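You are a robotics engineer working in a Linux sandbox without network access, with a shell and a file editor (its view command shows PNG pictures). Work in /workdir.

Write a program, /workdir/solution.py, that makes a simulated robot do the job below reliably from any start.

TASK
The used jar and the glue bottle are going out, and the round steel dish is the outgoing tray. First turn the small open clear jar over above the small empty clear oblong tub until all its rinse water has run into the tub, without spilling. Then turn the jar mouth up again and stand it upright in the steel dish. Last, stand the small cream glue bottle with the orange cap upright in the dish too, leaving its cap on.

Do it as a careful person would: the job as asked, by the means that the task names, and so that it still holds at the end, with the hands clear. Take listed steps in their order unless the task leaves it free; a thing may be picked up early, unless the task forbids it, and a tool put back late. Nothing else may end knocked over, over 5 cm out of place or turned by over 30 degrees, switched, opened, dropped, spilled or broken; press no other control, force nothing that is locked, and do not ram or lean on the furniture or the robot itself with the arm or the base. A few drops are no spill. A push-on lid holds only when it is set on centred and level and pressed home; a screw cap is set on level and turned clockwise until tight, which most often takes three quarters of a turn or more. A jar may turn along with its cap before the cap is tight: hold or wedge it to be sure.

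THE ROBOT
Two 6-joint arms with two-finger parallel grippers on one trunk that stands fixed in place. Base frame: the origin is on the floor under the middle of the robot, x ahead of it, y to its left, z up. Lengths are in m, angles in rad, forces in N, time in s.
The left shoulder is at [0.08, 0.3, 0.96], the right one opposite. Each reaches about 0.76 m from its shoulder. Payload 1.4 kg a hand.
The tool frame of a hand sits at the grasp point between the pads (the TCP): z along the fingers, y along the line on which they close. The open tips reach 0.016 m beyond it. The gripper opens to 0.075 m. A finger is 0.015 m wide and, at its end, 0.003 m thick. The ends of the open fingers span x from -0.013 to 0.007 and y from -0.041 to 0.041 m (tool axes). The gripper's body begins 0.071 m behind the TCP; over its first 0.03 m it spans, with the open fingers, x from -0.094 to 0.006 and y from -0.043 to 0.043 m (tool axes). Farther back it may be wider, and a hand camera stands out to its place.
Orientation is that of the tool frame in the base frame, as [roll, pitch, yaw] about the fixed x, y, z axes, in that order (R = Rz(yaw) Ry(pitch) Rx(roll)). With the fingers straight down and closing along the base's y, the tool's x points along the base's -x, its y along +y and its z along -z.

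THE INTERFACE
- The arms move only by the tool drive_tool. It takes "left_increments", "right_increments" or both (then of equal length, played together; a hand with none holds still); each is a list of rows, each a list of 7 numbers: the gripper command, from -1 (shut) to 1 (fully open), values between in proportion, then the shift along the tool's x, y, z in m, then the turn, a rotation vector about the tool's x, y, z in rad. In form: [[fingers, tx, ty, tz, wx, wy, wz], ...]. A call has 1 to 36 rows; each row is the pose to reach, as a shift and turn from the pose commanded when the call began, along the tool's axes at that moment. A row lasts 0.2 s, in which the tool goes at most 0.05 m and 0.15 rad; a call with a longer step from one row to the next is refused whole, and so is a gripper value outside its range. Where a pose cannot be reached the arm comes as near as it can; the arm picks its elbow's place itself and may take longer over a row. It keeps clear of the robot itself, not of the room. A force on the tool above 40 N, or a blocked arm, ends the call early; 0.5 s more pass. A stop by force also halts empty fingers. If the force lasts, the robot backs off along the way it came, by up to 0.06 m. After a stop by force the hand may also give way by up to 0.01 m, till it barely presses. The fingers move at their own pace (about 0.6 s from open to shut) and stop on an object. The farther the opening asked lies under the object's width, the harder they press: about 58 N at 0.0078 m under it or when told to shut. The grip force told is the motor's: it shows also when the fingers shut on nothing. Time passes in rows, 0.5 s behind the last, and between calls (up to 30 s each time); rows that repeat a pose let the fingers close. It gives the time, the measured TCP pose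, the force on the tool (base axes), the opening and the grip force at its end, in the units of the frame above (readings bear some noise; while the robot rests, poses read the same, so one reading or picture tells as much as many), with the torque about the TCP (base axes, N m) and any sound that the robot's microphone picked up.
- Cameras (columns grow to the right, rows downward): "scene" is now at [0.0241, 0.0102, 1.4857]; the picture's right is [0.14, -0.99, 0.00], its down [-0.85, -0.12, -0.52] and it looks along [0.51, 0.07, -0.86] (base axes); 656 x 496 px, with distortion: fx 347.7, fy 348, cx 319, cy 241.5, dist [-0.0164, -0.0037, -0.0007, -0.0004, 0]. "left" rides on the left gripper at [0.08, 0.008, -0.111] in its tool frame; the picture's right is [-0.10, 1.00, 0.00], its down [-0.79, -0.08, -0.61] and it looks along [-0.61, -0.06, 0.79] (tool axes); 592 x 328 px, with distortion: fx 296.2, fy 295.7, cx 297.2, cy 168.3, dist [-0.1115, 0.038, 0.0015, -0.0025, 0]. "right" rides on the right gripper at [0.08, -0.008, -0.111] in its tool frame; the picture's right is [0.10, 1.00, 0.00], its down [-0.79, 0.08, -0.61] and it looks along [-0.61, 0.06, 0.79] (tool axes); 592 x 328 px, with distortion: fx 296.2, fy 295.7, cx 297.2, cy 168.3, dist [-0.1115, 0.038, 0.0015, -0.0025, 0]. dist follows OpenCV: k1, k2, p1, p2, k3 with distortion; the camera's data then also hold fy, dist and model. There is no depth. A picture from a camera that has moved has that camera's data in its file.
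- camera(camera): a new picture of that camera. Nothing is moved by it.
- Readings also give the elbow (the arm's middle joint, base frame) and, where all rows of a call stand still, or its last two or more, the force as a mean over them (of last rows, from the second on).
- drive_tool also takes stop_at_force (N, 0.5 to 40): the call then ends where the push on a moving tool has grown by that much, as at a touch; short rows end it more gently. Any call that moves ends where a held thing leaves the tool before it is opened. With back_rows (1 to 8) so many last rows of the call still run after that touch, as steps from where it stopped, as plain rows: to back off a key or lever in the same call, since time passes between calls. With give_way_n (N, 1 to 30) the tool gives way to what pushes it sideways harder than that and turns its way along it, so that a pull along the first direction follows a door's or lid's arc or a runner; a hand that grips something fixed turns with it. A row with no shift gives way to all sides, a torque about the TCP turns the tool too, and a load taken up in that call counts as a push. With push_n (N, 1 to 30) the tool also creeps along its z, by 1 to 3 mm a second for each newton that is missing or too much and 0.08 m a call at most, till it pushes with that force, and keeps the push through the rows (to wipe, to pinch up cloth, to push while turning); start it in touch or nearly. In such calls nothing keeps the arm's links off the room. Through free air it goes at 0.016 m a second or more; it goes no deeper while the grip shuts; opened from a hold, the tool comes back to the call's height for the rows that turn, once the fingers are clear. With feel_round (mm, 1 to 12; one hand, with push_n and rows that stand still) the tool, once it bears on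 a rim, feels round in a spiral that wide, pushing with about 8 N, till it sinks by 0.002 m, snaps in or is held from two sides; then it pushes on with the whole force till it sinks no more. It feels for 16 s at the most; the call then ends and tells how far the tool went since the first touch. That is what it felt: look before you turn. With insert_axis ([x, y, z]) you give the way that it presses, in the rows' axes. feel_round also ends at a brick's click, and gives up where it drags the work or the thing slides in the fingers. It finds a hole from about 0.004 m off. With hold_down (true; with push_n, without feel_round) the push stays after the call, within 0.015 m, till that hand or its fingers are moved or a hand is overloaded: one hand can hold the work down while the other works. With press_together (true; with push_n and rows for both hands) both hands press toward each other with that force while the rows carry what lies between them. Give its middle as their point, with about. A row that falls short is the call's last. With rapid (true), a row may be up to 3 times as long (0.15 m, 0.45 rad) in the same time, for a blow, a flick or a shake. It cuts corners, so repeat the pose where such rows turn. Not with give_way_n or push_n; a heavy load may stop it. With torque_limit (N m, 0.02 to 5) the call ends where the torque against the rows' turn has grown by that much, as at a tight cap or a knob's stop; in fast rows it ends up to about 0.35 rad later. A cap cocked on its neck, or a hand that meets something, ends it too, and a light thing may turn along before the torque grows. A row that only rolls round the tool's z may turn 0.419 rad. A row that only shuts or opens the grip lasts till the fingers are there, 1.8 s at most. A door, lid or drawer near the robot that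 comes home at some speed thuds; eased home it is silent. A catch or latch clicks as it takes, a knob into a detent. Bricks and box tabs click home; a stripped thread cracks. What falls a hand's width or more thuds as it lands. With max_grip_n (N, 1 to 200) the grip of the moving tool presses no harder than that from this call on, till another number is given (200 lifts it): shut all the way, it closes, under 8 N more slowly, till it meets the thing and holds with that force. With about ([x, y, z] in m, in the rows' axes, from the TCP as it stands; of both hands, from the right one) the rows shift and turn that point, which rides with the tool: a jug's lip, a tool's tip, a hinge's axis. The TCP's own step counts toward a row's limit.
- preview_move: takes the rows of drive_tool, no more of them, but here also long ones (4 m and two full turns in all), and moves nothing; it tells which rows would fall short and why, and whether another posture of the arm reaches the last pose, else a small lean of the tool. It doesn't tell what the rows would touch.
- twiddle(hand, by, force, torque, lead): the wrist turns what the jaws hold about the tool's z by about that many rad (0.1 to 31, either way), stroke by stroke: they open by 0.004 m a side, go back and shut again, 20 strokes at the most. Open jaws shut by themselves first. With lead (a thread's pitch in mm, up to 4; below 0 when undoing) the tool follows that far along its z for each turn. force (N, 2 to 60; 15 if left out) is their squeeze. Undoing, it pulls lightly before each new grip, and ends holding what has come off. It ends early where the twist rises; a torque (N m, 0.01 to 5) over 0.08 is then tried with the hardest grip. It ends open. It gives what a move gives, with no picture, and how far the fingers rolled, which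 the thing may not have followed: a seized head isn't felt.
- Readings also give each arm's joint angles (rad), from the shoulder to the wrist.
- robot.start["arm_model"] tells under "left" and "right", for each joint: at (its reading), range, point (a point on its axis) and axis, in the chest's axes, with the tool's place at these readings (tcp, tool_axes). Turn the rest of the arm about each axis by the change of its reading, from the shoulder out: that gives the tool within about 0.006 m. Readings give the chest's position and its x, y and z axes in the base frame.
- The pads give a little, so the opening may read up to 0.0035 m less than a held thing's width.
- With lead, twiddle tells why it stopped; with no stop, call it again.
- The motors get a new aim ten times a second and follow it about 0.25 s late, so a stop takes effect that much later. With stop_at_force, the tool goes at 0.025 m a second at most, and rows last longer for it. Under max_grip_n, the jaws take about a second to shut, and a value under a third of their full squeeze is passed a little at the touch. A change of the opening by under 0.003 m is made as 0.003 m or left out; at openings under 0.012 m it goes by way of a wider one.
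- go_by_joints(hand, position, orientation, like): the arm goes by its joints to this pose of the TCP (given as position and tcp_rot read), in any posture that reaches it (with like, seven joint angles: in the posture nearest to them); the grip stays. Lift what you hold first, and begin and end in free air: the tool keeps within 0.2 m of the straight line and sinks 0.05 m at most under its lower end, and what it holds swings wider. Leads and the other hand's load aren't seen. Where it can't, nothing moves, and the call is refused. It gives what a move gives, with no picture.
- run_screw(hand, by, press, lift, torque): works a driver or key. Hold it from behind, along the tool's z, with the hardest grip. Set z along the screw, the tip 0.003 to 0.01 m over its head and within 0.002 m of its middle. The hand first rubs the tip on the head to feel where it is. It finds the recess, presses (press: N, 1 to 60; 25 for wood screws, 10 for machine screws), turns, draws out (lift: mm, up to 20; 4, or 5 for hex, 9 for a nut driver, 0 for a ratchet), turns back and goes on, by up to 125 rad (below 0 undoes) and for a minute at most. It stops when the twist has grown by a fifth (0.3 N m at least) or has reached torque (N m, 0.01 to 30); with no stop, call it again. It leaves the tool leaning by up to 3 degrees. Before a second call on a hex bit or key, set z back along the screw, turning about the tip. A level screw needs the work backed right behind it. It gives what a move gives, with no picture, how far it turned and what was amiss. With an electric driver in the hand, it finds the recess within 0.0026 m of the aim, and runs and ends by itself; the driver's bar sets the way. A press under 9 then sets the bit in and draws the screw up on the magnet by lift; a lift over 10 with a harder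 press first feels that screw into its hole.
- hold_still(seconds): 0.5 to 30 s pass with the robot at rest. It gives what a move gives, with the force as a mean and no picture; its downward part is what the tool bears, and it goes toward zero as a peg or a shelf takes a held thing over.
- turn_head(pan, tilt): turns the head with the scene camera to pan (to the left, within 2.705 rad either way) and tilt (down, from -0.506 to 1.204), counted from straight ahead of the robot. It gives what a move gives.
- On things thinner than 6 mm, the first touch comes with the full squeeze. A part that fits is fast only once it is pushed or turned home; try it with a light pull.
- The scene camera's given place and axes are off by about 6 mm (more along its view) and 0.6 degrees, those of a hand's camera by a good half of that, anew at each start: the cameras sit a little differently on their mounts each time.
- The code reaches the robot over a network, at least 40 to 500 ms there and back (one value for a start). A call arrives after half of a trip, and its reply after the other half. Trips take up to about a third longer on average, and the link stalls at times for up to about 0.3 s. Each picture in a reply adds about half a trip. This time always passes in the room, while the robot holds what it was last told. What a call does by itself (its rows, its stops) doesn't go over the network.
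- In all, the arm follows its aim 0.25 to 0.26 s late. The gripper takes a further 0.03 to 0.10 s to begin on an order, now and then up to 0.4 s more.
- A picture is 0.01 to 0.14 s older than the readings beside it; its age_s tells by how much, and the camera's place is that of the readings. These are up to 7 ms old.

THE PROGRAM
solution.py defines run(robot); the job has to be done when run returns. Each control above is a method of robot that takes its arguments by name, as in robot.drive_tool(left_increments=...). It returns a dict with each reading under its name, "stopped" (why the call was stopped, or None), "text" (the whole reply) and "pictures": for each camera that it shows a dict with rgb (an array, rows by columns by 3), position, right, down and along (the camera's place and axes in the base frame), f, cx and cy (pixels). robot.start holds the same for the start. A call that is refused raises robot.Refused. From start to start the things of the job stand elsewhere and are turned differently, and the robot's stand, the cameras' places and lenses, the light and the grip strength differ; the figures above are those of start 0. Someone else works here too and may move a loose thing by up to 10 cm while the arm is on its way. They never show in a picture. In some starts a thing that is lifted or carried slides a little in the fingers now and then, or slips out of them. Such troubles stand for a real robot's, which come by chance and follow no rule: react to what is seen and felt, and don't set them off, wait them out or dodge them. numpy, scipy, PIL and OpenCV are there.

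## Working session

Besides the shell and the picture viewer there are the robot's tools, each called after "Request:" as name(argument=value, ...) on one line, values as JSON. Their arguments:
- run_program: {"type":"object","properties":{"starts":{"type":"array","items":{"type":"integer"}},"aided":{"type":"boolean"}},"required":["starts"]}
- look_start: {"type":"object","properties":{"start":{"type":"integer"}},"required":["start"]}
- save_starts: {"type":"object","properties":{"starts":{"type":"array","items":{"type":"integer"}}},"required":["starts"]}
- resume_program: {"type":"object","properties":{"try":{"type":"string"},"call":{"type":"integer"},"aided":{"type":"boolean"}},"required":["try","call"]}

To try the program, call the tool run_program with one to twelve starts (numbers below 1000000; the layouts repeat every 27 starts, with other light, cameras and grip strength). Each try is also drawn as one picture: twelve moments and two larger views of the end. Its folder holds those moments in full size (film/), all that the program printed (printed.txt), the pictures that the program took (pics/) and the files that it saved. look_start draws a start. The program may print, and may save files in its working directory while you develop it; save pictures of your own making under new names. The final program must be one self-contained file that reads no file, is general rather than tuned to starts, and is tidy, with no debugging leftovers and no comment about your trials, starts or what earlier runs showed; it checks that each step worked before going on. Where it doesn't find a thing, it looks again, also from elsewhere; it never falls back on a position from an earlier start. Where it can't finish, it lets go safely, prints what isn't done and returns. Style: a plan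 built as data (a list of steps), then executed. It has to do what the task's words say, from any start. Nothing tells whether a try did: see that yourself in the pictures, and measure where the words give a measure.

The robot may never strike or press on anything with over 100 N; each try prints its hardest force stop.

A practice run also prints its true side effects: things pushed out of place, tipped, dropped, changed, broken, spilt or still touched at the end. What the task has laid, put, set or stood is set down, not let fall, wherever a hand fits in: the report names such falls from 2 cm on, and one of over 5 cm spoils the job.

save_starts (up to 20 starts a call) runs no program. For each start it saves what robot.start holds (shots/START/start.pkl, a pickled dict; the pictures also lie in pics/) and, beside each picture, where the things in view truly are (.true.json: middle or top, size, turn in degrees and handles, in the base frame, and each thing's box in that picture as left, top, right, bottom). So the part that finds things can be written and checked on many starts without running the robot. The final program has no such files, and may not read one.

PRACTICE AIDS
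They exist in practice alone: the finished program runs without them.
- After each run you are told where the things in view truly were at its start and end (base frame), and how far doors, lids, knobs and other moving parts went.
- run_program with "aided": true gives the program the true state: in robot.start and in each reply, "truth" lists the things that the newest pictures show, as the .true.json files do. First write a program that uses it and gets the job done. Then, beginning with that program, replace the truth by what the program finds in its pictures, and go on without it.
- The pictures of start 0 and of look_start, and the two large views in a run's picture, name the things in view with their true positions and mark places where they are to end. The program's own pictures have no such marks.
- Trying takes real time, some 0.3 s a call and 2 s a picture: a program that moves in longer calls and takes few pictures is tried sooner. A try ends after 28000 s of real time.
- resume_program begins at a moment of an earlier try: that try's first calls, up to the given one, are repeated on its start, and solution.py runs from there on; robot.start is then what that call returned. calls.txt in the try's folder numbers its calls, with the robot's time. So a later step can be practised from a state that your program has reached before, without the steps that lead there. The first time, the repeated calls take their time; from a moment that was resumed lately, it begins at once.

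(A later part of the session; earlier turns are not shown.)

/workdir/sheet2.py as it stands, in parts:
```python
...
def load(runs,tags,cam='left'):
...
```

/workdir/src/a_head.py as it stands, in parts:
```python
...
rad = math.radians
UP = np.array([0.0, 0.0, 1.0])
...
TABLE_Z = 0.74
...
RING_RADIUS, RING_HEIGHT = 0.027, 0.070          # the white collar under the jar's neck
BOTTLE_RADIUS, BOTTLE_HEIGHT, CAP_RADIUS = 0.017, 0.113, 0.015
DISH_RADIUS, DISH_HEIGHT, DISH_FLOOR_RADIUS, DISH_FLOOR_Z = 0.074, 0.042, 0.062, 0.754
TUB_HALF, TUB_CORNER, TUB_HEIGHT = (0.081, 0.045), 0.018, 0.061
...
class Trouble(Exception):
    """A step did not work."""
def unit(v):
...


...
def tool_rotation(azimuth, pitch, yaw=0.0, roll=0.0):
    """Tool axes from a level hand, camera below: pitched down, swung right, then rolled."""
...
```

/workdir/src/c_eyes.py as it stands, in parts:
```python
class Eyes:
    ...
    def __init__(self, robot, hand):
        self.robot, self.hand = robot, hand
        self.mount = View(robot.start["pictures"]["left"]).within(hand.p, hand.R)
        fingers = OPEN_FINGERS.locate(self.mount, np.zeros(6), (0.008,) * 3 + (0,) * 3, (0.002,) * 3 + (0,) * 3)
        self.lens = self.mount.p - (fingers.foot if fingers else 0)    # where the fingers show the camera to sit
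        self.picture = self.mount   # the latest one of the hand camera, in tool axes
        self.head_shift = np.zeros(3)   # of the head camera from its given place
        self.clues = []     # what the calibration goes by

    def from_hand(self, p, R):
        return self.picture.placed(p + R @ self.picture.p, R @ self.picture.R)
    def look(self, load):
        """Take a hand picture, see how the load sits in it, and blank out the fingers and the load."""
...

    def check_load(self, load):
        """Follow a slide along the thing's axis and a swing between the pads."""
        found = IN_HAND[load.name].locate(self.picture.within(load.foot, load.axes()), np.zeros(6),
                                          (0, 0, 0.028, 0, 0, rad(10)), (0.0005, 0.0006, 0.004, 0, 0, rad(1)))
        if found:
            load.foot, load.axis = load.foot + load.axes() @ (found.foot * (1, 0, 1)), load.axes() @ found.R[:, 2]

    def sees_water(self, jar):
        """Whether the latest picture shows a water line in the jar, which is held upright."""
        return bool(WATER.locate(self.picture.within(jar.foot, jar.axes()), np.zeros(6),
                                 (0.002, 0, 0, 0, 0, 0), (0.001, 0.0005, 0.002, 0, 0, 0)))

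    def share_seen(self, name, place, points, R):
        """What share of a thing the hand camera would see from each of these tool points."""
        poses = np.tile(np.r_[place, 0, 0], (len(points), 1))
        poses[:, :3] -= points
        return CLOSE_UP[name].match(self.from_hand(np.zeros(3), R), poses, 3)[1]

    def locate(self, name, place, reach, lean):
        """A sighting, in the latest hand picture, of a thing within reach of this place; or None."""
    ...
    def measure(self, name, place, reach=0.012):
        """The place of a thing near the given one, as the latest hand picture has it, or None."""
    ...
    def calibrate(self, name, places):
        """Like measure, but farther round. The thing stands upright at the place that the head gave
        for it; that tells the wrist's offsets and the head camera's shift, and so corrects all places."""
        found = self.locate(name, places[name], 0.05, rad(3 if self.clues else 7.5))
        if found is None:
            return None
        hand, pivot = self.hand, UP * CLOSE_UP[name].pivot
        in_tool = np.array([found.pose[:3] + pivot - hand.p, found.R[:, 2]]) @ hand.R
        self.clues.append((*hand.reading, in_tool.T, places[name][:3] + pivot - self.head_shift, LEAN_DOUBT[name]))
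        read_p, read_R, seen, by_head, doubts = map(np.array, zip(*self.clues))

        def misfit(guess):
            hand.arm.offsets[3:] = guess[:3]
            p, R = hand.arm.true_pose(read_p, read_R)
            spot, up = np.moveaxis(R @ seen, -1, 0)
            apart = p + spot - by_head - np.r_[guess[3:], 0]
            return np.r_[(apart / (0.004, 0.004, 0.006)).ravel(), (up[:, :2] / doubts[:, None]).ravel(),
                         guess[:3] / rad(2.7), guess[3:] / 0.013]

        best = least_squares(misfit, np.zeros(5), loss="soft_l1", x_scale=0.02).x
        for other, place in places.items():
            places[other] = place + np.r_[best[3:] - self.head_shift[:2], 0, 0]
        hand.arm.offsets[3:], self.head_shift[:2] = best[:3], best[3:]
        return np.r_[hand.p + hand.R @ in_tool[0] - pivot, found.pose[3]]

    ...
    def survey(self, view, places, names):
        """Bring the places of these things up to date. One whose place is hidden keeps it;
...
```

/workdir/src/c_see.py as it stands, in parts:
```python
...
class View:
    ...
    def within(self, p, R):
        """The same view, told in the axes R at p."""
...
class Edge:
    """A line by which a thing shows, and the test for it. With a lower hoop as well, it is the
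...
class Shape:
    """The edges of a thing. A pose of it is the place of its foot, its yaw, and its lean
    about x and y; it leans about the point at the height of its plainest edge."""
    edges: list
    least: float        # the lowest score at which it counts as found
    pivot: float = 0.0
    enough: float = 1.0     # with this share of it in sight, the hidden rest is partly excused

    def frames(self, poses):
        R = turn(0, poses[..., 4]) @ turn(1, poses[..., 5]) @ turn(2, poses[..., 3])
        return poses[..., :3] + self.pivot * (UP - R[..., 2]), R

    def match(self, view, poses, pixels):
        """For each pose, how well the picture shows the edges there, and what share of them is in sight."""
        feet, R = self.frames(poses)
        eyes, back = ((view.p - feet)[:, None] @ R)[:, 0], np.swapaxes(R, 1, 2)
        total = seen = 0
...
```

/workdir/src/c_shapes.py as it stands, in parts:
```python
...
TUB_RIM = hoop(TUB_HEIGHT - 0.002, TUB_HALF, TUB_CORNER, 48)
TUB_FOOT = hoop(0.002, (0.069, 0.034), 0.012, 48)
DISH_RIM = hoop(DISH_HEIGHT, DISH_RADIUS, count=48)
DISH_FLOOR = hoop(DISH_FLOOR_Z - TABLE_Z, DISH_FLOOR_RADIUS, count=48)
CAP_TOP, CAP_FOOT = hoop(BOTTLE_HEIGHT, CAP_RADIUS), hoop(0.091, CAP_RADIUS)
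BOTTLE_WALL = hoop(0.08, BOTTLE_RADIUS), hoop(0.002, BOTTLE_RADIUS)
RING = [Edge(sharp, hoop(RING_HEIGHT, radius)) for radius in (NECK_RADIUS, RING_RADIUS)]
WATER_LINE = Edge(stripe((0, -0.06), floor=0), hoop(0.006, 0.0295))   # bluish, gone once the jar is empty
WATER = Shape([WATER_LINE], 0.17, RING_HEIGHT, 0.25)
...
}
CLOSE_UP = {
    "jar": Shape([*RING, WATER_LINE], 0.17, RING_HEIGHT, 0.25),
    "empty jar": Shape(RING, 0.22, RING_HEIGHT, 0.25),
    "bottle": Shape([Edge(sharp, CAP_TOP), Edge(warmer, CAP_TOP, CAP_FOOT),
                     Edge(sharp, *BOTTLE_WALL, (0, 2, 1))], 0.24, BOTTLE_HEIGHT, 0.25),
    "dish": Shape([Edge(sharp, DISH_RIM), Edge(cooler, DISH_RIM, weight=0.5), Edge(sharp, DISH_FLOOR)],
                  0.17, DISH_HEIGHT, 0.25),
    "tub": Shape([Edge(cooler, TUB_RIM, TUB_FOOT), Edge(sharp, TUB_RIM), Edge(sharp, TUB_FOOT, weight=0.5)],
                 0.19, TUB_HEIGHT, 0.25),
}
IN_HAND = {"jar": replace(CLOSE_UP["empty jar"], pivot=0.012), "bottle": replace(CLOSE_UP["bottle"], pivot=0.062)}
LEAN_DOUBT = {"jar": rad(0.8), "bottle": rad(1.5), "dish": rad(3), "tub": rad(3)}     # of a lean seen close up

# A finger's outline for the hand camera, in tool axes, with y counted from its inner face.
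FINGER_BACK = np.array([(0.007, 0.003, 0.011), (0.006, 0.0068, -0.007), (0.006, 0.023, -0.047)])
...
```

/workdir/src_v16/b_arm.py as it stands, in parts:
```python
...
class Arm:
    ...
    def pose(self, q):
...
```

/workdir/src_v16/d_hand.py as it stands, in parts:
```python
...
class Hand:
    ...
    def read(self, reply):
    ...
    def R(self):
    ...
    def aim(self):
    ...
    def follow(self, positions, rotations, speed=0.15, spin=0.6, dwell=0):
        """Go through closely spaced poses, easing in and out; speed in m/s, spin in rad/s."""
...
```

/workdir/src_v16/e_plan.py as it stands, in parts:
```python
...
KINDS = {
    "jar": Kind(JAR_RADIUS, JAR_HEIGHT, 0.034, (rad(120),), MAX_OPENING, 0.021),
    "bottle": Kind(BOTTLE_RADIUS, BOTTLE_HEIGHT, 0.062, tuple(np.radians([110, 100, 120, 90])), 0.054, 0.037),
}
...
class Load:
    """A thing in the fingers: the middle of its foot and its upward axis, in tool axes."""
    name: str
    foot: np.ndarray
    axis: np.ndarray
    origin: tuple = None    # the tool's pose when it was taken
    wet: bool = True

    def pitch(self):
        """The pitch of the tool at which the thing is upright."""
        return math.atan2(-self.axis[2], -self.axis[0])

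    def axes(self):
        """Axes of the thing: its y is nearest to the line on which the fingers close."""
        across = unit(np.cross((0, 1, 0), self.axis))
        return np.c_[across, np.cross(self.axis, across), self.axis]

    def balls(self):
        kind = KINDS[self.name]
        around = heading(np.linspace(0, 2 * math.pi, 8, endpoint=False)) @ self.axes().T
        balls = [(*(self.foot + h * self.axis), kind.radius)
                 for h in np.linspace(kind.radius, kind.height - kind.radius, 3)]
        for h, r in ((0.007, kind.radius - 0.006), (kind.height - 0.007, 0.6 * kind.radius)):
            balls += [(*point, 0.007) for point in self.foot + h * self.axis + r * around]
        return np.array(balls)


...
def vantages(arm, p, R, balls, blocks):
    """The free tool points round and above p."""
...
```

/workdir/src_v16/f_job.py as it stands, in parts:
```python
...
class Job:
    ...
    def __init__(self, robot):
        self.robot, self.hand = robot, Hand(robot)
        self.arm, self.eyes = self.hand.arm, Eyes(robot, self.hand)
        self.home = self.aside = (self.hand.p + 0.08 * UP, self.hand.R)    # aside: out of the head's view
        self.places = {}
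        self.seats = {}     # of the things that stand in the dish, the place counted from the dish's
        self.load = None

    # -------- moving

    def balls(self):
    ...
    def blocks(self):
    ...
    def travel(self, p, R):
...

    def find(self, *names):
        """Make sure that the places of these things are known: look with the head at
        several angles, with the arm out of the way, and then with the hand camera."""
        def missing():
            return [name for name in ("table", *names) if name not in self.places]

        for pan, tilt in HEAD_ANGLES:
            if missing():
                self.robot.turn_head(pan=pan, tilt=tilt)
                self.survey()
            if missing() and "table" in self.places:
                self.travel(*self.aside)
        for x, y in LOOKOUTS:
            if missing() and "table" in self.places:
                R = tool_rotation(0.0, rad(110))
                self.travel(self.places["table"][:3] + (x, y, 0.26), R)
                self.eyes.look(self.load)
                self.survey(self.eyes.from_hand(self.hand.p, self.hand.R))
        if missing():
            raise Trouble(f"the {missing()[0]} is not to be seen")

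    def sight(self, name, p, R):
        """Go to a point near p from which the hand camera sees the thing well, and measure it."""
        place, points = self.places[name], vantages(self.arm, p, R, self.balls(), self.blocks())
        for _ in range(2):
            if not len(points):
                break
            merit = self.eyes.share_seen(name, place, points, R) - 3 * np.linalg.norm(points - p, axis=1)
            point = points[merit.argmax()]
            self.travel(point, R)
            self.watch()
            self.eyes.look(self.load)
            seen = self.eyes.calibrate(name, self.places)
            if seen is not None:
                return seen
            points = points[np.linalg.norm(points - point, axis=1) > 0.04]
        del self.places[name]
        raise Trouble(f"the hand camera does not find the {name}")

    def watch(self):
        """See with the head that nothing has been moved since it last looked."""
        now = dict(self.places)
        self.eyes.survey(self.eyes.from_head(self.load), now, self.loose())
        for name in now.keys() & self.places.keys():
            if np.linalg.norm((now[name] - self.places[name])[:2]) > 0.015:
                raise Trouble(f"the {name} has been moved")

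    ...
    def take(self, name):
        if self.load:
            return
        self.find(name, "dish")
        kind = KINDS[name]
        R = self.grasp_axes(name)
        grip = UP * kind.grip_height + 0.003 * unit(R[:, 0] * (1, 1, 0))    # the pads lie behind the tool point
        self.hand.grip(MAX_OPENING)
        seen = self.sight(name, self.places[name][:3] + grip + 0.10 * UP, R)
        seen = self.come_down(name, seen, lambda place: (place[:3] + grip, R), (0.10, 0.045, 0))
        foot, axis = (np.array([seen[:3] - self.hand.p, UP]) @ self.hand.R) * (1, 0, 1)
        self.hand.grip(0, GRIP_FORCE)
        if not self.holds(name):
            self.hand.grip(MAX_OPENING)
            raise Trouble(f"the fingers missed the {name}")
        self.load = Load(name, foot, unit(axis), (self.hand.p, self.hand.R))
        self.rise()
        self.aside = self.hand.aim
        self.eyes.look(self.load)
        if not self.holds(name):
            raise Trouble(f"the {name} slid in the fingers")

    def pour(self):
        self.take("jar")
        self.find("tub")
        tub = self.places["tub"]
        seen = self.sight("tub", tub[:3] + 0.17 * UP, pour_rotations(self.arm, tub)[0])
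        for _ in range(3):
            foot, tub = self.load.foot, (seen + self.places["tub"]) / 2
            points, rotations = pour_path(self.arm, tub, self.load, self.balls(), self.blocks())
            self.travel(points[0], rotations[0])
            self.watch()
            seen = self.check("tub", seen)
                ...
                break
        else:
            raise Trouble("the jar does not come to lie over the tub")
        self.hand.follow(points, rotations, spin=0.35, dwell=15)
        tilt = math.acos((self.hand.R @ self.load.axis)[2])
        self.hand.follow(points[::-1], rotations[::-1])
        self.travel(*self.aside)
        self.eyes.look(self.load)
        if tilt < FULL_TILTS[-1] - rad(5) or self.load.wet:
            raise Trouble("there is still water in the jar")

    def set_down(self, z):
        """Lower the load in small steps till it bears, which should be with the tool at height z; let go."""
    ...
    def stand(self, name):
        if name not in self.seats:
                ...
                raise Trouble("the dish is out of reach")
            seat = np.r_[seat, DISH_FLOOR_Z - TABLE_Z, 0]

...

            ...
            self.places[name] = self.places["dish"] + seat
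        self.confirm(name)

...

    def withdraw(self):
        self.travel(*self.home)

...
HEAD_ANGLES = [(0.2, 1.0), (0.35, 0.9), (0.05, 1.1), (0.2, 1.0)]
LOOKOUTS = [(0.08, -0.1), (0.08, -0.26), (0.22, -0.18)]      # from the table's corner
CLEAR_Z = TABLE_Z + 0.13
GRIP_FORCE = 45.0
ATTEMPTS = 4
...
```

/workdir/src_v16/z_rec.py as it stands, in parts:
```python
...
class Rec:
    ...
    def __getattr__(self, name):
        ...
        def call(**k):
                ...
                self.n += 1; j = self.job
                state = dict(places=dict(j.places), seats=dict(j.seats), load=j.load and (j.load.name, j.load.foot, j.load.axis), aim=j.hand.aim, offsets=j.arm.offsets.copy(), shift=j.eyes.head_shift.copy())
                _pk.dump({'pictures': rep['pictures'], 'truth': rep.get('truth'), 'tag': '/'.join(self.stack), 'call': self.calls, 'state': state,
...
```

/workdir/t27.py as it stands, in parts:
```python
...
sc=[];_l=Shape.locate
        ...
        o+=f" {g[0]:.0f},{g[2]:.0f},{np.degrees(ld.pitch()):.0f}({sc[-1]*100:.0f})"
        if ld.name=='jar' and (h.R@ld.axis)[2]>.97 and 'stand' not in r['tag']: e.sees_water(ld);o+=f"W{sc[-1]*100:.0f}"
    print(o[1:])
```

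```bash
cd /workdir && python3 - <<'E'
p='src/c_eyes.py';s=open(p).read()
a=s.index('    def check_load');b=s.index('    def share_seen')
s=s[:a]+'''    def check_load(self, load):
        """Follow a slide along the thing's axis and a swing between the pads.
        In an upright jar the water line, while there is one, shows where the foot lies as well."""
        view, shape = self.picture.within(load.foot, load.axes()), IN_HAND[load.name]
        spread, step = np.array([(0, 0, 0.028, 0, 0, rad(8)), (0, 0.0006, 0.004, 0, 0, rad(1))])
        found = None
        if load.wet and (self.hand.R @ load.axis)[2] > 0.98:
            across = np.eye(6)[0]
            found = CLOSE_UP["jar"].locate(view, np.zeros(6), spread + 0.009 * across, step + 0.0015 * across)
            load.wet = bool(found) and WATER.match(view, found.pose[None], 1.5)[0][0] > WATER.least
            found = load.wet and found
        found = found or shape.locate(view, np.zeros(6), spread, step)
        if found:
            load.foot, load.axis = load.foot + load.axes() @ (found.foot * (1, 0, 1)), load.axes() @ found.R[:, 2]

'''+s[b:]
open(p,'w').write(s)
p='src/c_shapes.py';s=open(p).read()
s=s.replace('pivot=0.012','pivot=0.005');open(p,'w').write(s)
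s=open('t27.py').read()
s=s.replace('''        if ld.name=='jar' and (h.R@ld.axis)[2]>.97 and 'stand' not in r['tag']: e.sees_water(ld);o+=f"W{sc[-1]*100:.0f}"
''','''        o+='W'*int(ld.wet)
''').replace("ld=l2;","ld=l2;ld.wet=ld.name=='jar';");open('t27.py','w').write(s)
E
export OMP_NUM_THREADS=1 OPENBLAS_NUM_THREADS=1; (python3 t27.py '01[4-6]_*' bottle > v/o1 &  python3 t27.py '01[4-6]_*' jar > v/o2; wait); cat v/o1 v/o2
```

```text
014_start0 b [-2,63,119] -2,61,120(40) -2,59,121(45) -2,59,119(50) -2,62,119(46) -2,62,119(45) -2,59,119(47)
014_start10 b [-2,59,101] -2,57,102(35) -2,58,101(38) -2,59,101(35) -2,59,102(38) -2,58,102(37)
014_start14 b [-3,60,100] -3,60,100(35) -3,60,101(42) -3,59,101(42) -3,60,100(41) -3,59,101(36) -3,59,101(35)
014_start16 b [-0,53,91] -0,61,90(32) -0,62,90(39) -0,60,90(33) -0,62,89(38) -0,62,90(40)
014_start6 b [-3,65,100] -4,88,99(45) -1,81,108(33) -1,80,108(39) -1,81,108(41) -1,81,108(38)
014_start7 b [-2,61,91] -2,64,92(32) -2,59,91(35) -2,64,92(29) -2,64,92(34) -2,64,92(37) -2,64,91(34) -2,63,92(35) -2,64,92(31) -2,64,92(31)
015_start1 b [-2,60,90] -3,53,95(32) -3,55,96(31) -3,56,96(33) -3,55,96(30) -3,56,96(30) -3,55,96(28) -3,52,95(26)
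015_start12 b [-2,57,90] -2,59,86(26) -2,58,87(34) -2,60,87(31) -3,58,95(31) -3,58,95(34) -2,53,93(30) -2,53,93(31)
015_start13 b [-3,62,110] -2,83,114(33) -1,84,116(39) -2,85,114(42) -1,83,117(40) -1,82,118(41) -1,86,116(41)

015_start21 b [-0,59,90] -0,60,89(41) -0,55,88(30) -0,59,91(31) -0,59,91(32) -0,59,91(34)
015_start3 b [-3,60,100] -3,60,99(35) -3,60,100(39) -3,60,100(36) -3,60,100(38) -3,60,100(40) -3,60,100(37)
015_start5 b [-3,61,90] -3,62,91(33) -3,58,91(30) -3,64,90(29) -3,58,92(30) -3,65,90(31) -3,65,90(29) -3,64,91(30) -3,60,89(30) -3,64,91(32) -3,63,92(31) -3,63,92(36) -3,63,91(36) -3,62,91(26) -3,67,92(33) -3,66,92(32)

016_start12 b [-4,57,90] -4,57,90(22) -4,60,86(27) -4,60,86(29) -4,60,86(26) -4,58,88(26) -4,60,86(30) -4,59,87(28)
016_start17 b [-6,66,100] -6,66,99(48) -6,69,100(31) -6,67,100(36) -6,67,99(36) -6,68,100(37) -6,67,99(37) -6,66,102(38)
016_start5 b [-5,62,90] -5,61,97(31) -5,57,96(30) -5,62,97(29) -5,62,97(33) -5,63,96(32)
016_start8 b [-4,64,90] -4,58,91(38) -4,60,93(36) -4,62,92(33) -4,62,92(32) -4,60,93(34) -4,59,95(33) -4,59,95(32)
014_start0 j [-2,34,120] -2,32,120(43)W -2,34,120(37)W -2,31,120(42)W -2,31,120(38) -2,31,120(37) -2,30,120(39) -1,25,122(38) -2,30,120(36)
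014_start10 j [-4,36,120] -4,34,119(38)W -4,34,120(42)W -4,34,120(42)W -3,37,122(49) -3,38,122(37) -3,37,122(43) -3,37,122(44) -3,37,122(42)
014_start14 j [-1,33,121] -1,31,121(40)W -1,31,121(41)W -1,31,121(39)W -1,30,120(43) -3,36,116(38) -1,30,121(37) -4,40,116(32) -4,41,116(32) -4,40,116(31)
014_start16 j [-3,33,120] -3,33,120(37)W -3,35,119(40)W -3,31,121(38)W -3,32,120(37)W -2,29,122(43) -2,30,122(35) -2,30,122(41) -2,30,122(40) -2,31,122(39)
014_start6 j [-5,35,119] -5,36,119(40)W -5,38,119(43)W -5,37,119(45)W -1,33,127(48) -2,36,126(43) -1,32,127(47) -1,33,127(51) -1,32,128(48)
014_start7 j [-2,32,120] -2,32,120(35)W -2,29,121(40)W -2,33,120(40)W -2,28,122(37) -2,32,120(37) -2,30,121(39) -1,29,123(39) -2,29,121(37)
015_start1 j [-2,33,120] -2,33,120(41)W -2,31,121(37)W -2,31,121(38)W -2,39,121(38) -2,38,121(35) -1,37,122(38) -1,38,122(41) -1,37,122(42)
015_start12 j [-1,32,120] -2,33,121(39)W -3,36,121(41)W -2,35,121(41)W -2,25,121(41) -4,39,119(38) -4,35,119(36) -4,29,119(37) -4,32,118(38) -4,31,118(35)
015_start13 j [-2,35,120] -2,36,119(42)W -2,35,119(46)W -2,36,119(45)W -2,35,119(45) -2,39,119(39) -1,36,120(45) -1,36,120(43) -1,36,120(40)
015_start17 j [-2,34,120] -3,35,121(39)W -4,35,120(46)W -4,35,120(44)W
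015_start21 j [-3,35,120] -4,35,122(38)W -4,34,122(43)W -5,37,121(42)W -4,34,124(51) -6,47,121(33) -6,44,121(39) -6,47,121(37) -6,47,121(37)
015_start3 j [-1,33,120] -1,33,121(43)W -1,34,120(38)W -1,32,121(37)W -1,32,120(45) -1,34,120(38) -1,34,120(42) -1,32,121(39) -1,34,121(36) -1,34,121(40)
015_start5 j [-0,32,120] -3,35,121(38)W -2,31,123(45)W -3,34,122(46)W 0,32,128(46) 0,32,128(40) 0,37,128(47) 0,37,128(47) 0,37,128(45) 0,37,128(43) 0,42,128(43) 0,42,128(46) -0,42,127(51) -0,42,127(51)
015_start8 j [-5,30,120] -6,32,119(34)W -5,32,121(40)W -5,30,121(40)W -5,30,121(39)W -5,30,121(40)W
016_start12 j [-3,31,120] -0,50,119(32)W -0,51,118(41)W -0,53,119(41)W -1,43,118(41) -1,51,117(37) -1,56,118(37) -1,51,117(36) -1,51,117(35)
016_start17 j [-2,31,120] -3,31,120(37)W -3,32,119(43)W -3,31,119(40)W -3,32,120(41)W -2,26,123(44) -2,27,123(42) -2,27,123(43) -2,27,123(45) -2,27,123(44)
016_start5 j [-2,30,120] -2,29,120(47) -3,33,117(42) -2,29,120(41) 0,30,125(47) 0,27,125(43) 0,31,124(41) -0,30,124(41) 0,31,124(41)
016_start8 j [-4,33,120] -6,31,119(33)W -5,29,120(40)W -5,28,120(42)W -5,30,120(43) -5,30,120(37) -5,29,120(42) -5,31,120(40) -5,29,120(42)
```

```bash
cd /workdir && sed -i 's/(0, 0.0006, 0.004, 0, 0, rad(1))\])/(0, 0.0006, 0.004, 0, rad(0.4), rad(1))])/; s/load.axes() @ found.R\[:, 2\]$/load.axes() @ unit(found.R[:, 2] * (1, 0, 1))/' src/c_eyes.py && export OMP_NUM_THREADS=1 OPENBLAS_NUM_THREADS=1; (python3 t27.py '016_*' bottle > v/o1 &  python3 t27.py '01[4-6]_*' jar > v/o2; wait); cat v/o1; cut -c1-150 v/o2 | tail -9; grep -c W v/o2
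```

```text
016_start12 b [-4,57,90] -4,57,90(23) -4,60,86(28) -4,60,86(30) -4,60,87(26) -4,58,88(27) -4,60,86(30) -4,59,87(29)
016_start17 b [-6,66,100] -6,66,99(48) -6,68,100(31) -6,67,100(37) -6,67,99(36) -6,68,100(37) -6,67,99(37) -6,66,102(38)
016_start5 b [-5,62,90] -5,61,97(31) -5,57,96(30) -5,62,97(29) -5,62,97(33) -5,64,95(33)
016_start8 b [-4,64,90] -4,58,91(39) -4,60,93(36) -4,62,92(33) -4,62,92(33) -4,60,93(35) -4,59,95(33) -4,59,95(32)
015_start17 j [-2,34,120] -3,35,121(40)W -4,35,120(46)W -4,35,120(44)W
015_start21 j [-3,35,120] -5,35,122(38)W -4,34,122(43)W -5,37,121(41)W -4,34,124(51) -6,47,121(33) -6,44,121(39) -6,47,121(37) -6,47,121(37)
015_start3 j [-1,33,120] -1,33,121(43)W -1,34,120(38)W -1,30,122(37)W -1,32,121(45) -1,34,120(38) -1,34,121(42) -1,30,121(40) -1,34,121(35) -1,34,121(
015_start5 j [-0,32,120] -2,33,121(40)W -3,35,120(45)W -3,35,120(47)W 1,32,128(46) 1,32,127(41) 1,37,127(48) 1,37,127(47) 1,37,127(45) 1,37,127(44) 1,
015_start8 j [-5,30,120] -5,31,120(35)W -5,32,120(40)W -5,30,120(40)W -5,32,120(39)W -5,30,120(40)W
016_start12 j [-3,31,120] -1,53,119(34)W -0,51,119(41)W -0,53,120(41)W -1,43,118(41) -1,51,118(37) -1,53,119(37) -1,51,118(36) -1,51,118(36)
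016_start17 j [-2,31,120] -3,31,121(39)W -3,32,119(43)W -3,31,119(40)W -3,32,120(41)W -2,26,123(44) -2,27,123(42) -2,27,123(43) -2,27,123(46) -2,27,12
016_start5 j [-2,30,120] -5,35,120(32)W -4,30,123(43)W -4,30,123(41)W -1,31,128(46) -1,27,128(42) -2,32,127(40) -2,30,127(41) -2,31,128(41)
016_start8 j [-4,33,120] -5,31,120(37)W -5,30,120(40)W -5,28,120(42)W -5,30,120(43) -5,30,120(37) -5,29,120(42) -5,31,120(40) -5,29,120(41)
18
```

```bash
cd /workdir && python3 - <<'E'
p='src/c_shapes.py';s=open(p).read()
a=s.index('CLOSE_UP = {');b=s.index("# A finger's outline")
s=s[:a]+'''CLOSE_UP = {
    "jar": Shape([*RING, WATER_LINE], 0.17, RING_HEIGHT, 0.25, rad(0.8)),
    "bottle": Shape([Edge(sharp, CAP_TOP), Edge(warmer, CAP_TOP, CAP_FOOT),
                     Edge(sharp, *BOTTLE_WALL, (0, 2, 1))], 0.22, BOTTLE_HEIGHT, 0.25, rad(1.5)),
    "dish": Shape([Edge(sharp, DISH_RIM), Edge(cooler, DISH_RIM, weight=0.5), Edge(sharp, DISH_FLOOR)],
                  0.17, DISH_HEIGHT, 0.25),
    "tub": Shape([Edge(cooler, TUB_RIM, TUB_FOOT), Edge(sharp, TUB_RIM), Edge(sharp, TUB_FOOT, weight=0.5)],
                 0.19, TUB_HEIGHT, 0.25),
}
EMPTY_JAR = Shape(RING, 0.22, RING_HEIGHT, 0.25, rad(6))
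IN_HAND = {"jar": replace(EMPTY_JAR, pivot=0.005), "bottle": replace(CLOSE_UP["bottle"], least=0.18, pivot=0.062)}

'''+s[b:]
open(p,'w').write(s)
p='src/c_see.py';s=open(p).read()
s=s.replace('''partly excused
''','''partly excused
    doubt: float = rad(3)   # of the lean that a sighting gives
''');open(p,'w').write(s)
p='src/c_eyes.py';s=open(p).read()
s=s.replace('''        self.clues = []     # what the calibration goes by
''','''        self.clues = []     # what the calibration goes by
        self.shapes = dict(CLOSE_UP)
''')
s=s.replace("CLOSE_UP[name]","self.shapes[name]").replace("LEAN_DOUBT[name]","shape.doubt")
s=s.replace('''        hand, pivot = self.hand, UP * self.shapes[name].pivot
''','''        hand, shape = self.hand, self.shapes[name]
        pivot = UP * shape.pivot
''')
open(p,'w').write(s)
p='src/e_plan.py';s=open(p).read()
s=s.replace("    wet: bool = True\n","    wet: bool = False\n");open(p,'w').write(s)

p='src/f_job.py';s=open(p).read()
s=s.replace('''        self.load = None

''','''        self.load = None
        self.emptied = False

''',1)
a=s.index('    def find(');b=s.index('    def watch(')
s=s[:a]+'''    def find(self, *names):
        """Make sure that the places of these things are known: look with the head at several angles,
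        with the arm out of the way, and then with the hand camera, in the dish and over the table."""
        def missing():
            return [name for name in ("table", *names) if name not in self.places]

        for pan, tilt in HEAD_ANGLES:
            if missing():
                self.robot.turn_head(pan=pan, tilt=tilt)
                self.survey()
            if missing() and "table" in self.places:
                self.travel(*self.aside)
        for name in missing():
            if name in KINDS and "dish" in self.places and not self.load:
                for seat in self.seen_in_dish({name: ON_FLOOR}, 0.045).values():
                    self.places[name] = self.places["dish"] + seat
        for x, y in LOOKOUTS:
            if missing() and "table" in self.places:
                self.travel(self.places["table"][:3] + (x, y, 0.26), tool_rotation(0.0, rad(110)))
                self.eyes.look(self.load)
                self.survey(self.eyes.from_hand(self.hand.p, self.hand.R))
        if missing():
            raise Trouble(f"the {missing()[0]} is not to be seen")

    def sightings(self, name, p, R):
        """Go to one point after another near p from which the hand camera sees a thing well, and measure it."""
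        points = vantages(self.arm, p, R, self.balls(), self.blocks())
        for _ in range(3):
            if not len(points):
                return
            merit = self.eyes.share_seen(name, self.places[name], points, R) - 3 * np.linalg.norm(points - p, axis=1)
            point = points[merit.argmax()]
            points = points[np.linalg.norm(points - point, axis=1) > 0.04]
            self.travel(point, R)
            self.watch()
            self.eyes.look(self.load)
            seen = self.eyes.calibrate(name, self.places)
            if seen is not None:
                yield seen

    def sight(self, name, p, R):
        for seen in self.sightings(name, p, R):
            return seen
        del self.places[name]
        raise Trouble(f"the hand camera does not find the {name}")

    def seen_in_dish(self, seats, reach):
        """The measured seats of those things that stand upright within reach of the given ones."""
        found = {}
        for dish in self.sightings("dish", self.places["dish"][:3] + 0.17 * UP, self.hand.aim[1]):
            for name in seats.keys() - found.keys():
                seen = self.eyes.measure(name, dish + seats[name], reach)
                if seen is not None:
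                    found[name] = ON_FLOOR + (seen - dish) * (1, 1, 0, 0)
            if len(found) == len(seats):
                break
        return found

'''+s[b:]
s=s.replace("Load(name, foot, unit(axis), (self.hand.p, self.hand.R))",'Load(name, foot, unit(axis), (self.hand.p, self.hand.R), name == "jar" and not self.emptied)')
s=s.replace('''        self.hand.follow(points, rotations, spin=0.35, dwell=15)
        tilt = math.acos((self.hand.R @ self.load.axis)[2])
        self.hand.follow(points[::-1], rotations[::-1])
''','''        try:
            self.hand.follow(points, rotations, spin=0.35, dwell=15)
            tilt = math.acos((self.hand.R @ self.load.axis)[2])
        finally:    # however far it got, the jar is turned back over the tub
            last = (rotations * self.hand.aim[1]).sum((1, 2)).argmax()
            self.hand.follow(points[last::-1], rotations[last::-1])
''')
s=s.replace('''            raise Trouble("there is still water in the jar")
''','''            raise Trouble("there is still water in the jar")
        self.emptied, self.eyes.shapes["jar"] = True, EMPTY_JAR
''')
s=s.replace("seat = np.r_[seat, DISH_FLOOR_Z - TABLE_Z, 0]","seat = ON_FLOOR + np.r_[seat, 0, 0]")
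a=s.index('        self.confirm(name)');b=s.index('    def withdraw')
s=s[:a]+'''        self.confirm()

    def confirm(self):
        """See that what has been set down stands upright in the dish, and note where."""
        self.find("dish")
        found = self.seen_in_dish(self.seats, 0.015)
        for name in self.seats:
            if name not in found:
                raise Trouble(f"the {name} is not seen to stand in the dish")
            self.seats[name], self.places[name] = found[name], self.places["dish"] + found[name]

'''+s[b:]
s=s.replace("CLEAR_Z = TABLE_Z + 0.13\n","ON_FLOOR = np.array([0, 0, DISH_FLOOR_Z - TABLE_Z, 0])      # the seat in the middle of the dish\nCLEAR_Z = TABLE_Z + 0.13\n")
open(p,'w').write(s)
p='src/z_rec.py';s=open(p).read()
s=s.replace("(j.load.name, j.load.foot, j.load.axis)","(j.load.name, j.load.foot, j.load.axis, None, j.load.wet)").replace("shift=j.eyes.head_shift.copy())","shift=j.eyes.head_shift.copy(), emptied=j.emptied)")
open(p,'w').write(s)
E
./build.sh a_head b_arm c_see c_shapes d_hand c_eyes e_plan f_job z_rec
```

```text
1328 ../solution.py
```

Request:
run_program(starts=[4,9,11,15,18,19,20,22,23,24,25,26], aided=true)

```text
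start 4: the program ran to its end; ended at 167 s after 97 calls; force stops 0; side effects: none; picture: runs/017_start4/film.png
truly, at the start (base frame, m): silica gel jar middle [0.545, 0.175, 0.784], turned -104.0 degrees; dry box middle [0.613, -0.008, 0.77], turned 178.0 degrees; nut dish top [0.385, 0.044, 0.754], turned 112.0 degrees; small glue bottle middle [0.394, 0.251, 0.795], turned -86.0 degrees; glue bottle cap middle [0.394, 0.251, 0.842], turned -86.0 degrees; grey note card middle [0.434, -0.232, 0.839], its own corners [[0.368, -0.203, 0.746], [0.493, -0.193, 0.745], [0.499, -0.255, 0.935], [0.375, -0.265, 0.936]], 35% lying open; duct tape roll middle [0.45, -0.278, 0.824], turned 0.0 degrees; parts leaflet middle [0.493, -0.203, 0.849], its own corners [[0.361, -0.185, 0.744], [0.561, -0.293, 0.744], [0.565, -0.294, 0.954], [0.361, -0.175, 0.954]], 5% lying open; bubble mailer middle [0.493, -0.158, 0.894], its own corners [[0.394, -0.165, 0.744], [0.592, -0.165, 0.744], [0.592, -0.165, 1.044], [0.394, -0.165, 1.044]], 3% lying open; clear tool box middle [0.498, -0.232, 0.805], turned -90.0 degrees; near blue lid flap middle [0.502, -0.363, 0.841], turned to 222.0 degrees (shut 0.0, open 222.0); rear blue lid flap middle [0.494, -0.125, 0.83], turned to 258.0 degrees (shut 0.0, open 258.0); white gauge strip middle [0.468, -0.397, 0.741], its own corners [[0.432, -0.425, 0.74], [0.513, -0.389, 0.74], [0.504, -0.369, 0.74], [0.423, -0.405, 0.74]], 100% lying open; steel parts dish middle [0.385, 0.044, 0.761], turned 112.0 degrees; fuse case middle [0.605, -0.244, 0.774], turned -90.0 degrees; nozzle pack middle [0.678, 0.178, 0.749], turned -8.0 degrees
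truly, at the end (base frame, m): silica gel jar middle [0.368, 0.02, 0.798], turned -138.0 degrees; dry box middle [0.613, -0.008, 0.77], turned 178.0 degrees; nut dish top [0.385, 0.044, 0.754], turned 112.0 degrees; small glue bottle middle [0.4, 0.065, 0.809], turned 73.0 degrees; grey note card middle [0.433, -0.225, 0.836], its own corners [[0.367, -0.189, 0.746], [0.491, -0.179, 0.745], [0.499, -0.255, 0.929], [0.375, -0.265, 0.931]], 42% lying open; duct tape roll middle [0.45, -0.278, 0.824], turned 0.0 degrees; parts leaflet middle [0.493, -0.203, 0.849], its own corners [[0.361, -0.185, 0.744], [0.561, -0.293, 0.744], [0.564, -0.294, 0.954], [0.361, -0.173, 0.954]], 6% lying open; bubble mailer middle [0.493, -0.158, 0.894], its own corners [[0.394, -0.165, 0.744], [0.592, -0.165, 0.744], [0.592, -0.165, 1.044], [0.394, -0.165, 1.044]], 3% lying open; clear tool box middle [0.498, -0.232, 0.805], turned -90.0 degrees; near blue lid flap middle [0.502, -0.363, 0.841], turned to 222.0 degrees (shut 0.0, open 222.0); rear blue lid flap middle [0.494, -0.125, 0.83], turned to 258.0 degrees (shut 0.0, open 258.0); glue bottle cap middle [0.4, 0.065, 0.856], turned 73.0 degrees; white gauge strip middle [0.468, -0.397, 0.741], its own corners [[0.432, -0.425, 0.74], [0.513, -0.389, 0.74], [0.504, -0.369, 0.74], [0.423, -0.405, 0.74]], 100% lying open; steel parts dish middle [0.385, 0.044, 0.761], turned 112.0 degrees; nozzle pack middle [0.678, 0.178, 0.749], turned -8.0 degrees; big laptop escape key middle [0.554, -0.499, 0.76], slid to -0.0 (shut 0.0, open 0.002)
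truly, parts that move: near blue lid flap turns from 0 (shut) to 222 (open) degrees: 222 at the start, 222 to 222 on the way, 222 at the end; rear blue lid flap turns from 0 (shut) to 258 (open) degrees: 258 at the start, 258 to 258 on the way, 258 at the end; small printer start button slides from 0 (shut) to 2 (open) mm: -0 at the start, -0 to -0 on the way, -0 at the end; small printer arm slides from 6 (shut) to -130 (open) mm: -0 at the start, -0 to -0 on the way, -0 at the end; small printer head slides from -90 (shut) to 20 (open) mm: 0 at the start, 0 to 0 on the way, 0 at the end; big laptop escape key slides from 0 (shut) to 2 (open) mm: -0 at the start, -0 to -0 on the way, -0 at the end; big laptop s key slides from 0 (shut) to 2 (open) mm: -0 at the start, -0 to -0 on the way, -0 at the end

start 9: the program ran to its end; ended at 138 s after 96 calls; force stops 0; side effects: none; picture: runs/017_start9/film.png
truly, at the start (base frame, m): silica gel jar middle [0.467, 0.16, 0.784], turned -109.0 degrees; dry box middle [0.574, 0.009, 0.77], turned 177.0 degrees; nut dish top [0.335, -0.069, 0.754], turned -94.0 degrees; small glue bottle middle [0.298, 0.18, 0.795], turned -111.0 degrees; grey note card middle [0.382, -0.284, 0.84], its own corners [[0.316, -0.259, 0.746], [0.44, -0.246, 0.745], [0.448, -0.303, 0.936], [0.324, -0.315, 0.937]], 32% lying open; duct tape roll middle [0.4, -0.328, 0.824], turned 0.0 degrees; parts leaflet middle [0.443, -0.253, 0.849], its own corners [[0.311, -0.235, 0.744], [0.511, -0.343, 0.744], [0.515, -0.344, 0.954], [0.311, -0.225, 0.954]], 6% lying open; glue bottle cap middle [0.298, 0.18, 0.842], turned -111.0 degrees; bubble mailer middle [0.443, -0.208, 0.894], its own corners [[0.344, -0.215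, 0.744], [0.542, -0.215, 0.744], [0.542, -0.215, 1.044], [0.344, -0.215, 1.044]], 3% lying open; clear tool box middle [0.448, -0.282, 0.805], turned -90.0 degrees; near blue lid flap middle [0.452, -0.413, 0.841], turned to 222.0 degrees (shut 0.0, open 222.0); rear blue lid flap middle [0.444, -0.175, 0.83], turned to 258.0 degrees (shut 0.0, open 258.0); white gauge strip middle [0.418, -0.447, 0.741], its own corners [[0.382, -0.475, 0.74], [0.463, -0.439, 0.74], [0.454, -0.419, 0.74], [0.373, -0.455, 0.74]], 100% lying open; steel parts dish middle [0.335, -0.069, 0.761], turned -94.0 degrees; nozzle pack middle [0.628, 0.128, 0.749], turned -8.0 degrees; big laptop escape key middle [0.504, -0.549, 0.76], slid to -0.0 (shut 0.0, open 0.002)
truly, at the end (base frame, m): silica gel jar middle [0.318, -0.088, 0.798], turned -147.0 degrees; dry box middle [0.574, 0.009, 0.77], turned 177.0 degrees; nut dish top [0.335, -0.069, 0.754], turned -94.0 degrees; small glue bottle middle [0.354, -0.048, 0.809], turned -119.0 degrees; grey note card middle [0.382, -0.284, 0.84], its own corners [[0.316, -0.259, 0.746], [0.44, -0.246, 0.745], [0.448, -0.303, 0.936], [0.324, -0.315, 0.937]], 32% lying open; duct tape roll middle [0.4, -0.328, 0.824], turned 0.0 degrees; parts leaflet middle [0.443, -0.253, 0.849], its own corners [[0.311, -0.235, 0.744], [0.511, -0.343, 0.744], [0.515, -0.344, 0.954], [0.311, -0.225, 0.954]], 5% lying open; bubble mailer middle [0.443, -0.208, 0.894], its own corners [[0.344, -0.215, 0.744], [0.542, -0.215, 0.744], [0.542, -0.215, 1.044], [0.344, -0.215, 1.044]], 3% lying open; clear tool box middle [0.448, -0.282, 0.805], turned -90.0 degrees; near blue lid flap middle [0.452, -0.413, 0.841], turned to 222.0 degrees (shut 0.0, open 222.0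); rear blue lid flap middle [0.444, -0.175, 0.83], turned to 258.0 degrees (shut 0.0, open 258.0); white gauge strip middle [0.418, -0.447, 0.741], its own corners [[0.382, -0.475, 0.74], [0.463, -0.439, 0.74], [0.454, -0.419, 0.74], [0.373, -0.455, 0.74]], 100% lying open; glue bottle cap middle [0.354, -0.048, 0.856], turned -119.0 degrees; steel parts dish middle [0.335, -0.069, 0.761], turned -94.0 degrees; big laptop escape key middle [0.504, -0.549, 0.76], slid to -0.0 (shut 0.0, open 0.002); big laptop s key middle [0.454, -0.6, 0.76], slid to -0.0 (shut 0.0, open 0.002)
truly, parts that move: near blue lid flap turns from 0 (shut) to 222 (open) degrees: 222 at the start, 222 to 222 on the way, 222 at the end; rear blue lid flap turns from 0 (shut) to 258 (open) degrees: 258 at the start, 258 to 258 on the way, 258 at the end; big laptop escape key slides from 0 (shut) to 2 (open) mm: -0 at the start, -0 to -0 on the way, -0 at the end; small printer start button slides from 0 (shut) to 2 (open) mm: -0 at the start, -0 to -0 on the way, -0 at the end; small printer arm slides from 6 (shut) to -130 (open) mm: -0 at the start, -0 to -0 on the way, -0 at the end; small printer head slides from -90 (shut) to 20 (open) mm: 0 at the start, 0 to 0 on the way, 0 at the end; big laptop s key slides from 0 (shut) to 2 (open) mm: -0 at the start, -0 to -0 on the way, -0 at the end

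start 11: the program ran to its end; ended at 144 s after 92 calls; force stops 0; side effects: none; picture: runs/017_start11/film.png
truly, at the start (base frame, m): silica gel jar middle [0.438, 0.143, 0.784], turned 107.0 degrees; dry box middle [0.606, -0.011, 0.77], turned -147.0 degrees; nut dish top [0.389, 0.004, 0.754], turned 88.0 degrees; small glue bottle middle [0.347, 0.198, 0.795], turned 121.0 degrees; glue bottle cap middle [0.347, 0.198, 0.842], turned 121.0 degrees; grey note card middle [0.433, -0.287, 0.841], its own corners [[0.367, -0.267, 0.746], [0.492, -0.256, 0.744], [0.498, -0.303, 0.939], [0.373, -0.313, 0.94]], 27% lying open; duct tape roll middle [0.45, -0.328, 0.824], turned 0.0 degrees; parts leaflet middle [0.493, -0.253, 0.849], its own corners [[0.361, -0.235, 0.744], [0.561, -0.343, 0.744], [0.564, -0.344, 0.954], [0.361, -0.225, 0.954]], 5% lying open; bubble mailer middle [0.493, -0.208, 0.894], its own corners [[0.394, -0.215, 0.744], [0.592, -0.215, 0.744], [0.592, -0.215, 1.044], [0.394, -0.215, 1.044]], 3% lying open; clear tool box middle [0.498, -0.282, 0.805], turned -90.0 degrees; near blue lid flap middle [0.502, -0.413, 0.841], turned to 222.0 degrees (shut 0.0, open 222.0); rear blue lid flap middle [0.494, -0.175, 0.83], turned to 258.0 degrees (shut 0.0, open 258.0); white gauge strip middle [0.468, -0.447, 0.741], its own corners [[0.432, -0.475, 0.74], [0.513, -0.439, 0.74], [0.504, -0.419, 0.74], [0.423, -0.455, 0.74]], 100% lying open; steel parts dish middle [0.389, 0.004, 0.761], turned 88.0 degrees; nozzle pack middle [0.678, 0.128, 0.749], turned -8.0 degrees; big laptop s key middle [0.504, -0.6, 0.76], slid to -0.0 (shut 0.0, open 0.002)
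truly, at the end (base frame, m): silica gel jar middle [0.377, -0.02, 0.798], turned 78.0 degrees; dry box middle [0.606, -0.011, 0.77], turned -147.0 degrees; nut dish top [0.389, 0.004, 0.754], turned 88.0 degrees; small glue bottle middle [0.402, 0.028, 0.809], turned -59.0 degrees; grey note card middle [0.433, -0.287, 0.841], its own corners [[0.367, -0.267, 0.746], [0.492, -0.256, 0.744], [0.498, -0.303, 0.939], [0.373, -0.313, 0.94]], 27% lying open; duct tape roll middle [0.45, -0.328, 0.824], turned 0.0 degrees; parts leaflet middle [0.493, -0.253, 0.849], its own corners [[0.361, -0.235, 0.744], [0.561, -0.343, 0.744], [0.564, -0.344, 0.954], [0.361, -0.225, 0.954]], 5% lying open; bubble mailer middle [0.493, -0.208, 0.894], its own corners [[0.394, -0.215, 0.744], [0.592, -0.215, 0.744], [0.592, -0.215, 1.044], [0.394, -0.215, 1.044]], 3% lying open; clear tool box middle [0.498, -0.282, 0.805], turned -90.0 degrees; near blue lid flap middle [0.502, -0.413, 0.841], turned to 222.0 degrees (shut 0.0, open 222.0); rear blue lid flap middle [0.494, -0.175, 0.83], turned to 258.0 degrees (shut 0.0, open 258.0); white gauge strip middle [0.468, -0.447, 0.741], its own corners [[0.432, -0.475, 0.74], [0.513, -0.439, 0.74], [0.504, -0.419, 0.74], [0.423, -0.455, 0.74]], 100% lying open; glue bottle cap middle [0.402, 0.028, 0.856], turned -59.0 degrees; steel parts dish middle [0.389, 0.004, 0.761], turned 88.0 degrees; big laptop s key middle [0.504, -0.6, 0.76], slid to -0.0 (shut 0.0, open 0.002); nozzle pack middle [0.678, 0.128, 0.749], turned -8.0 degrees
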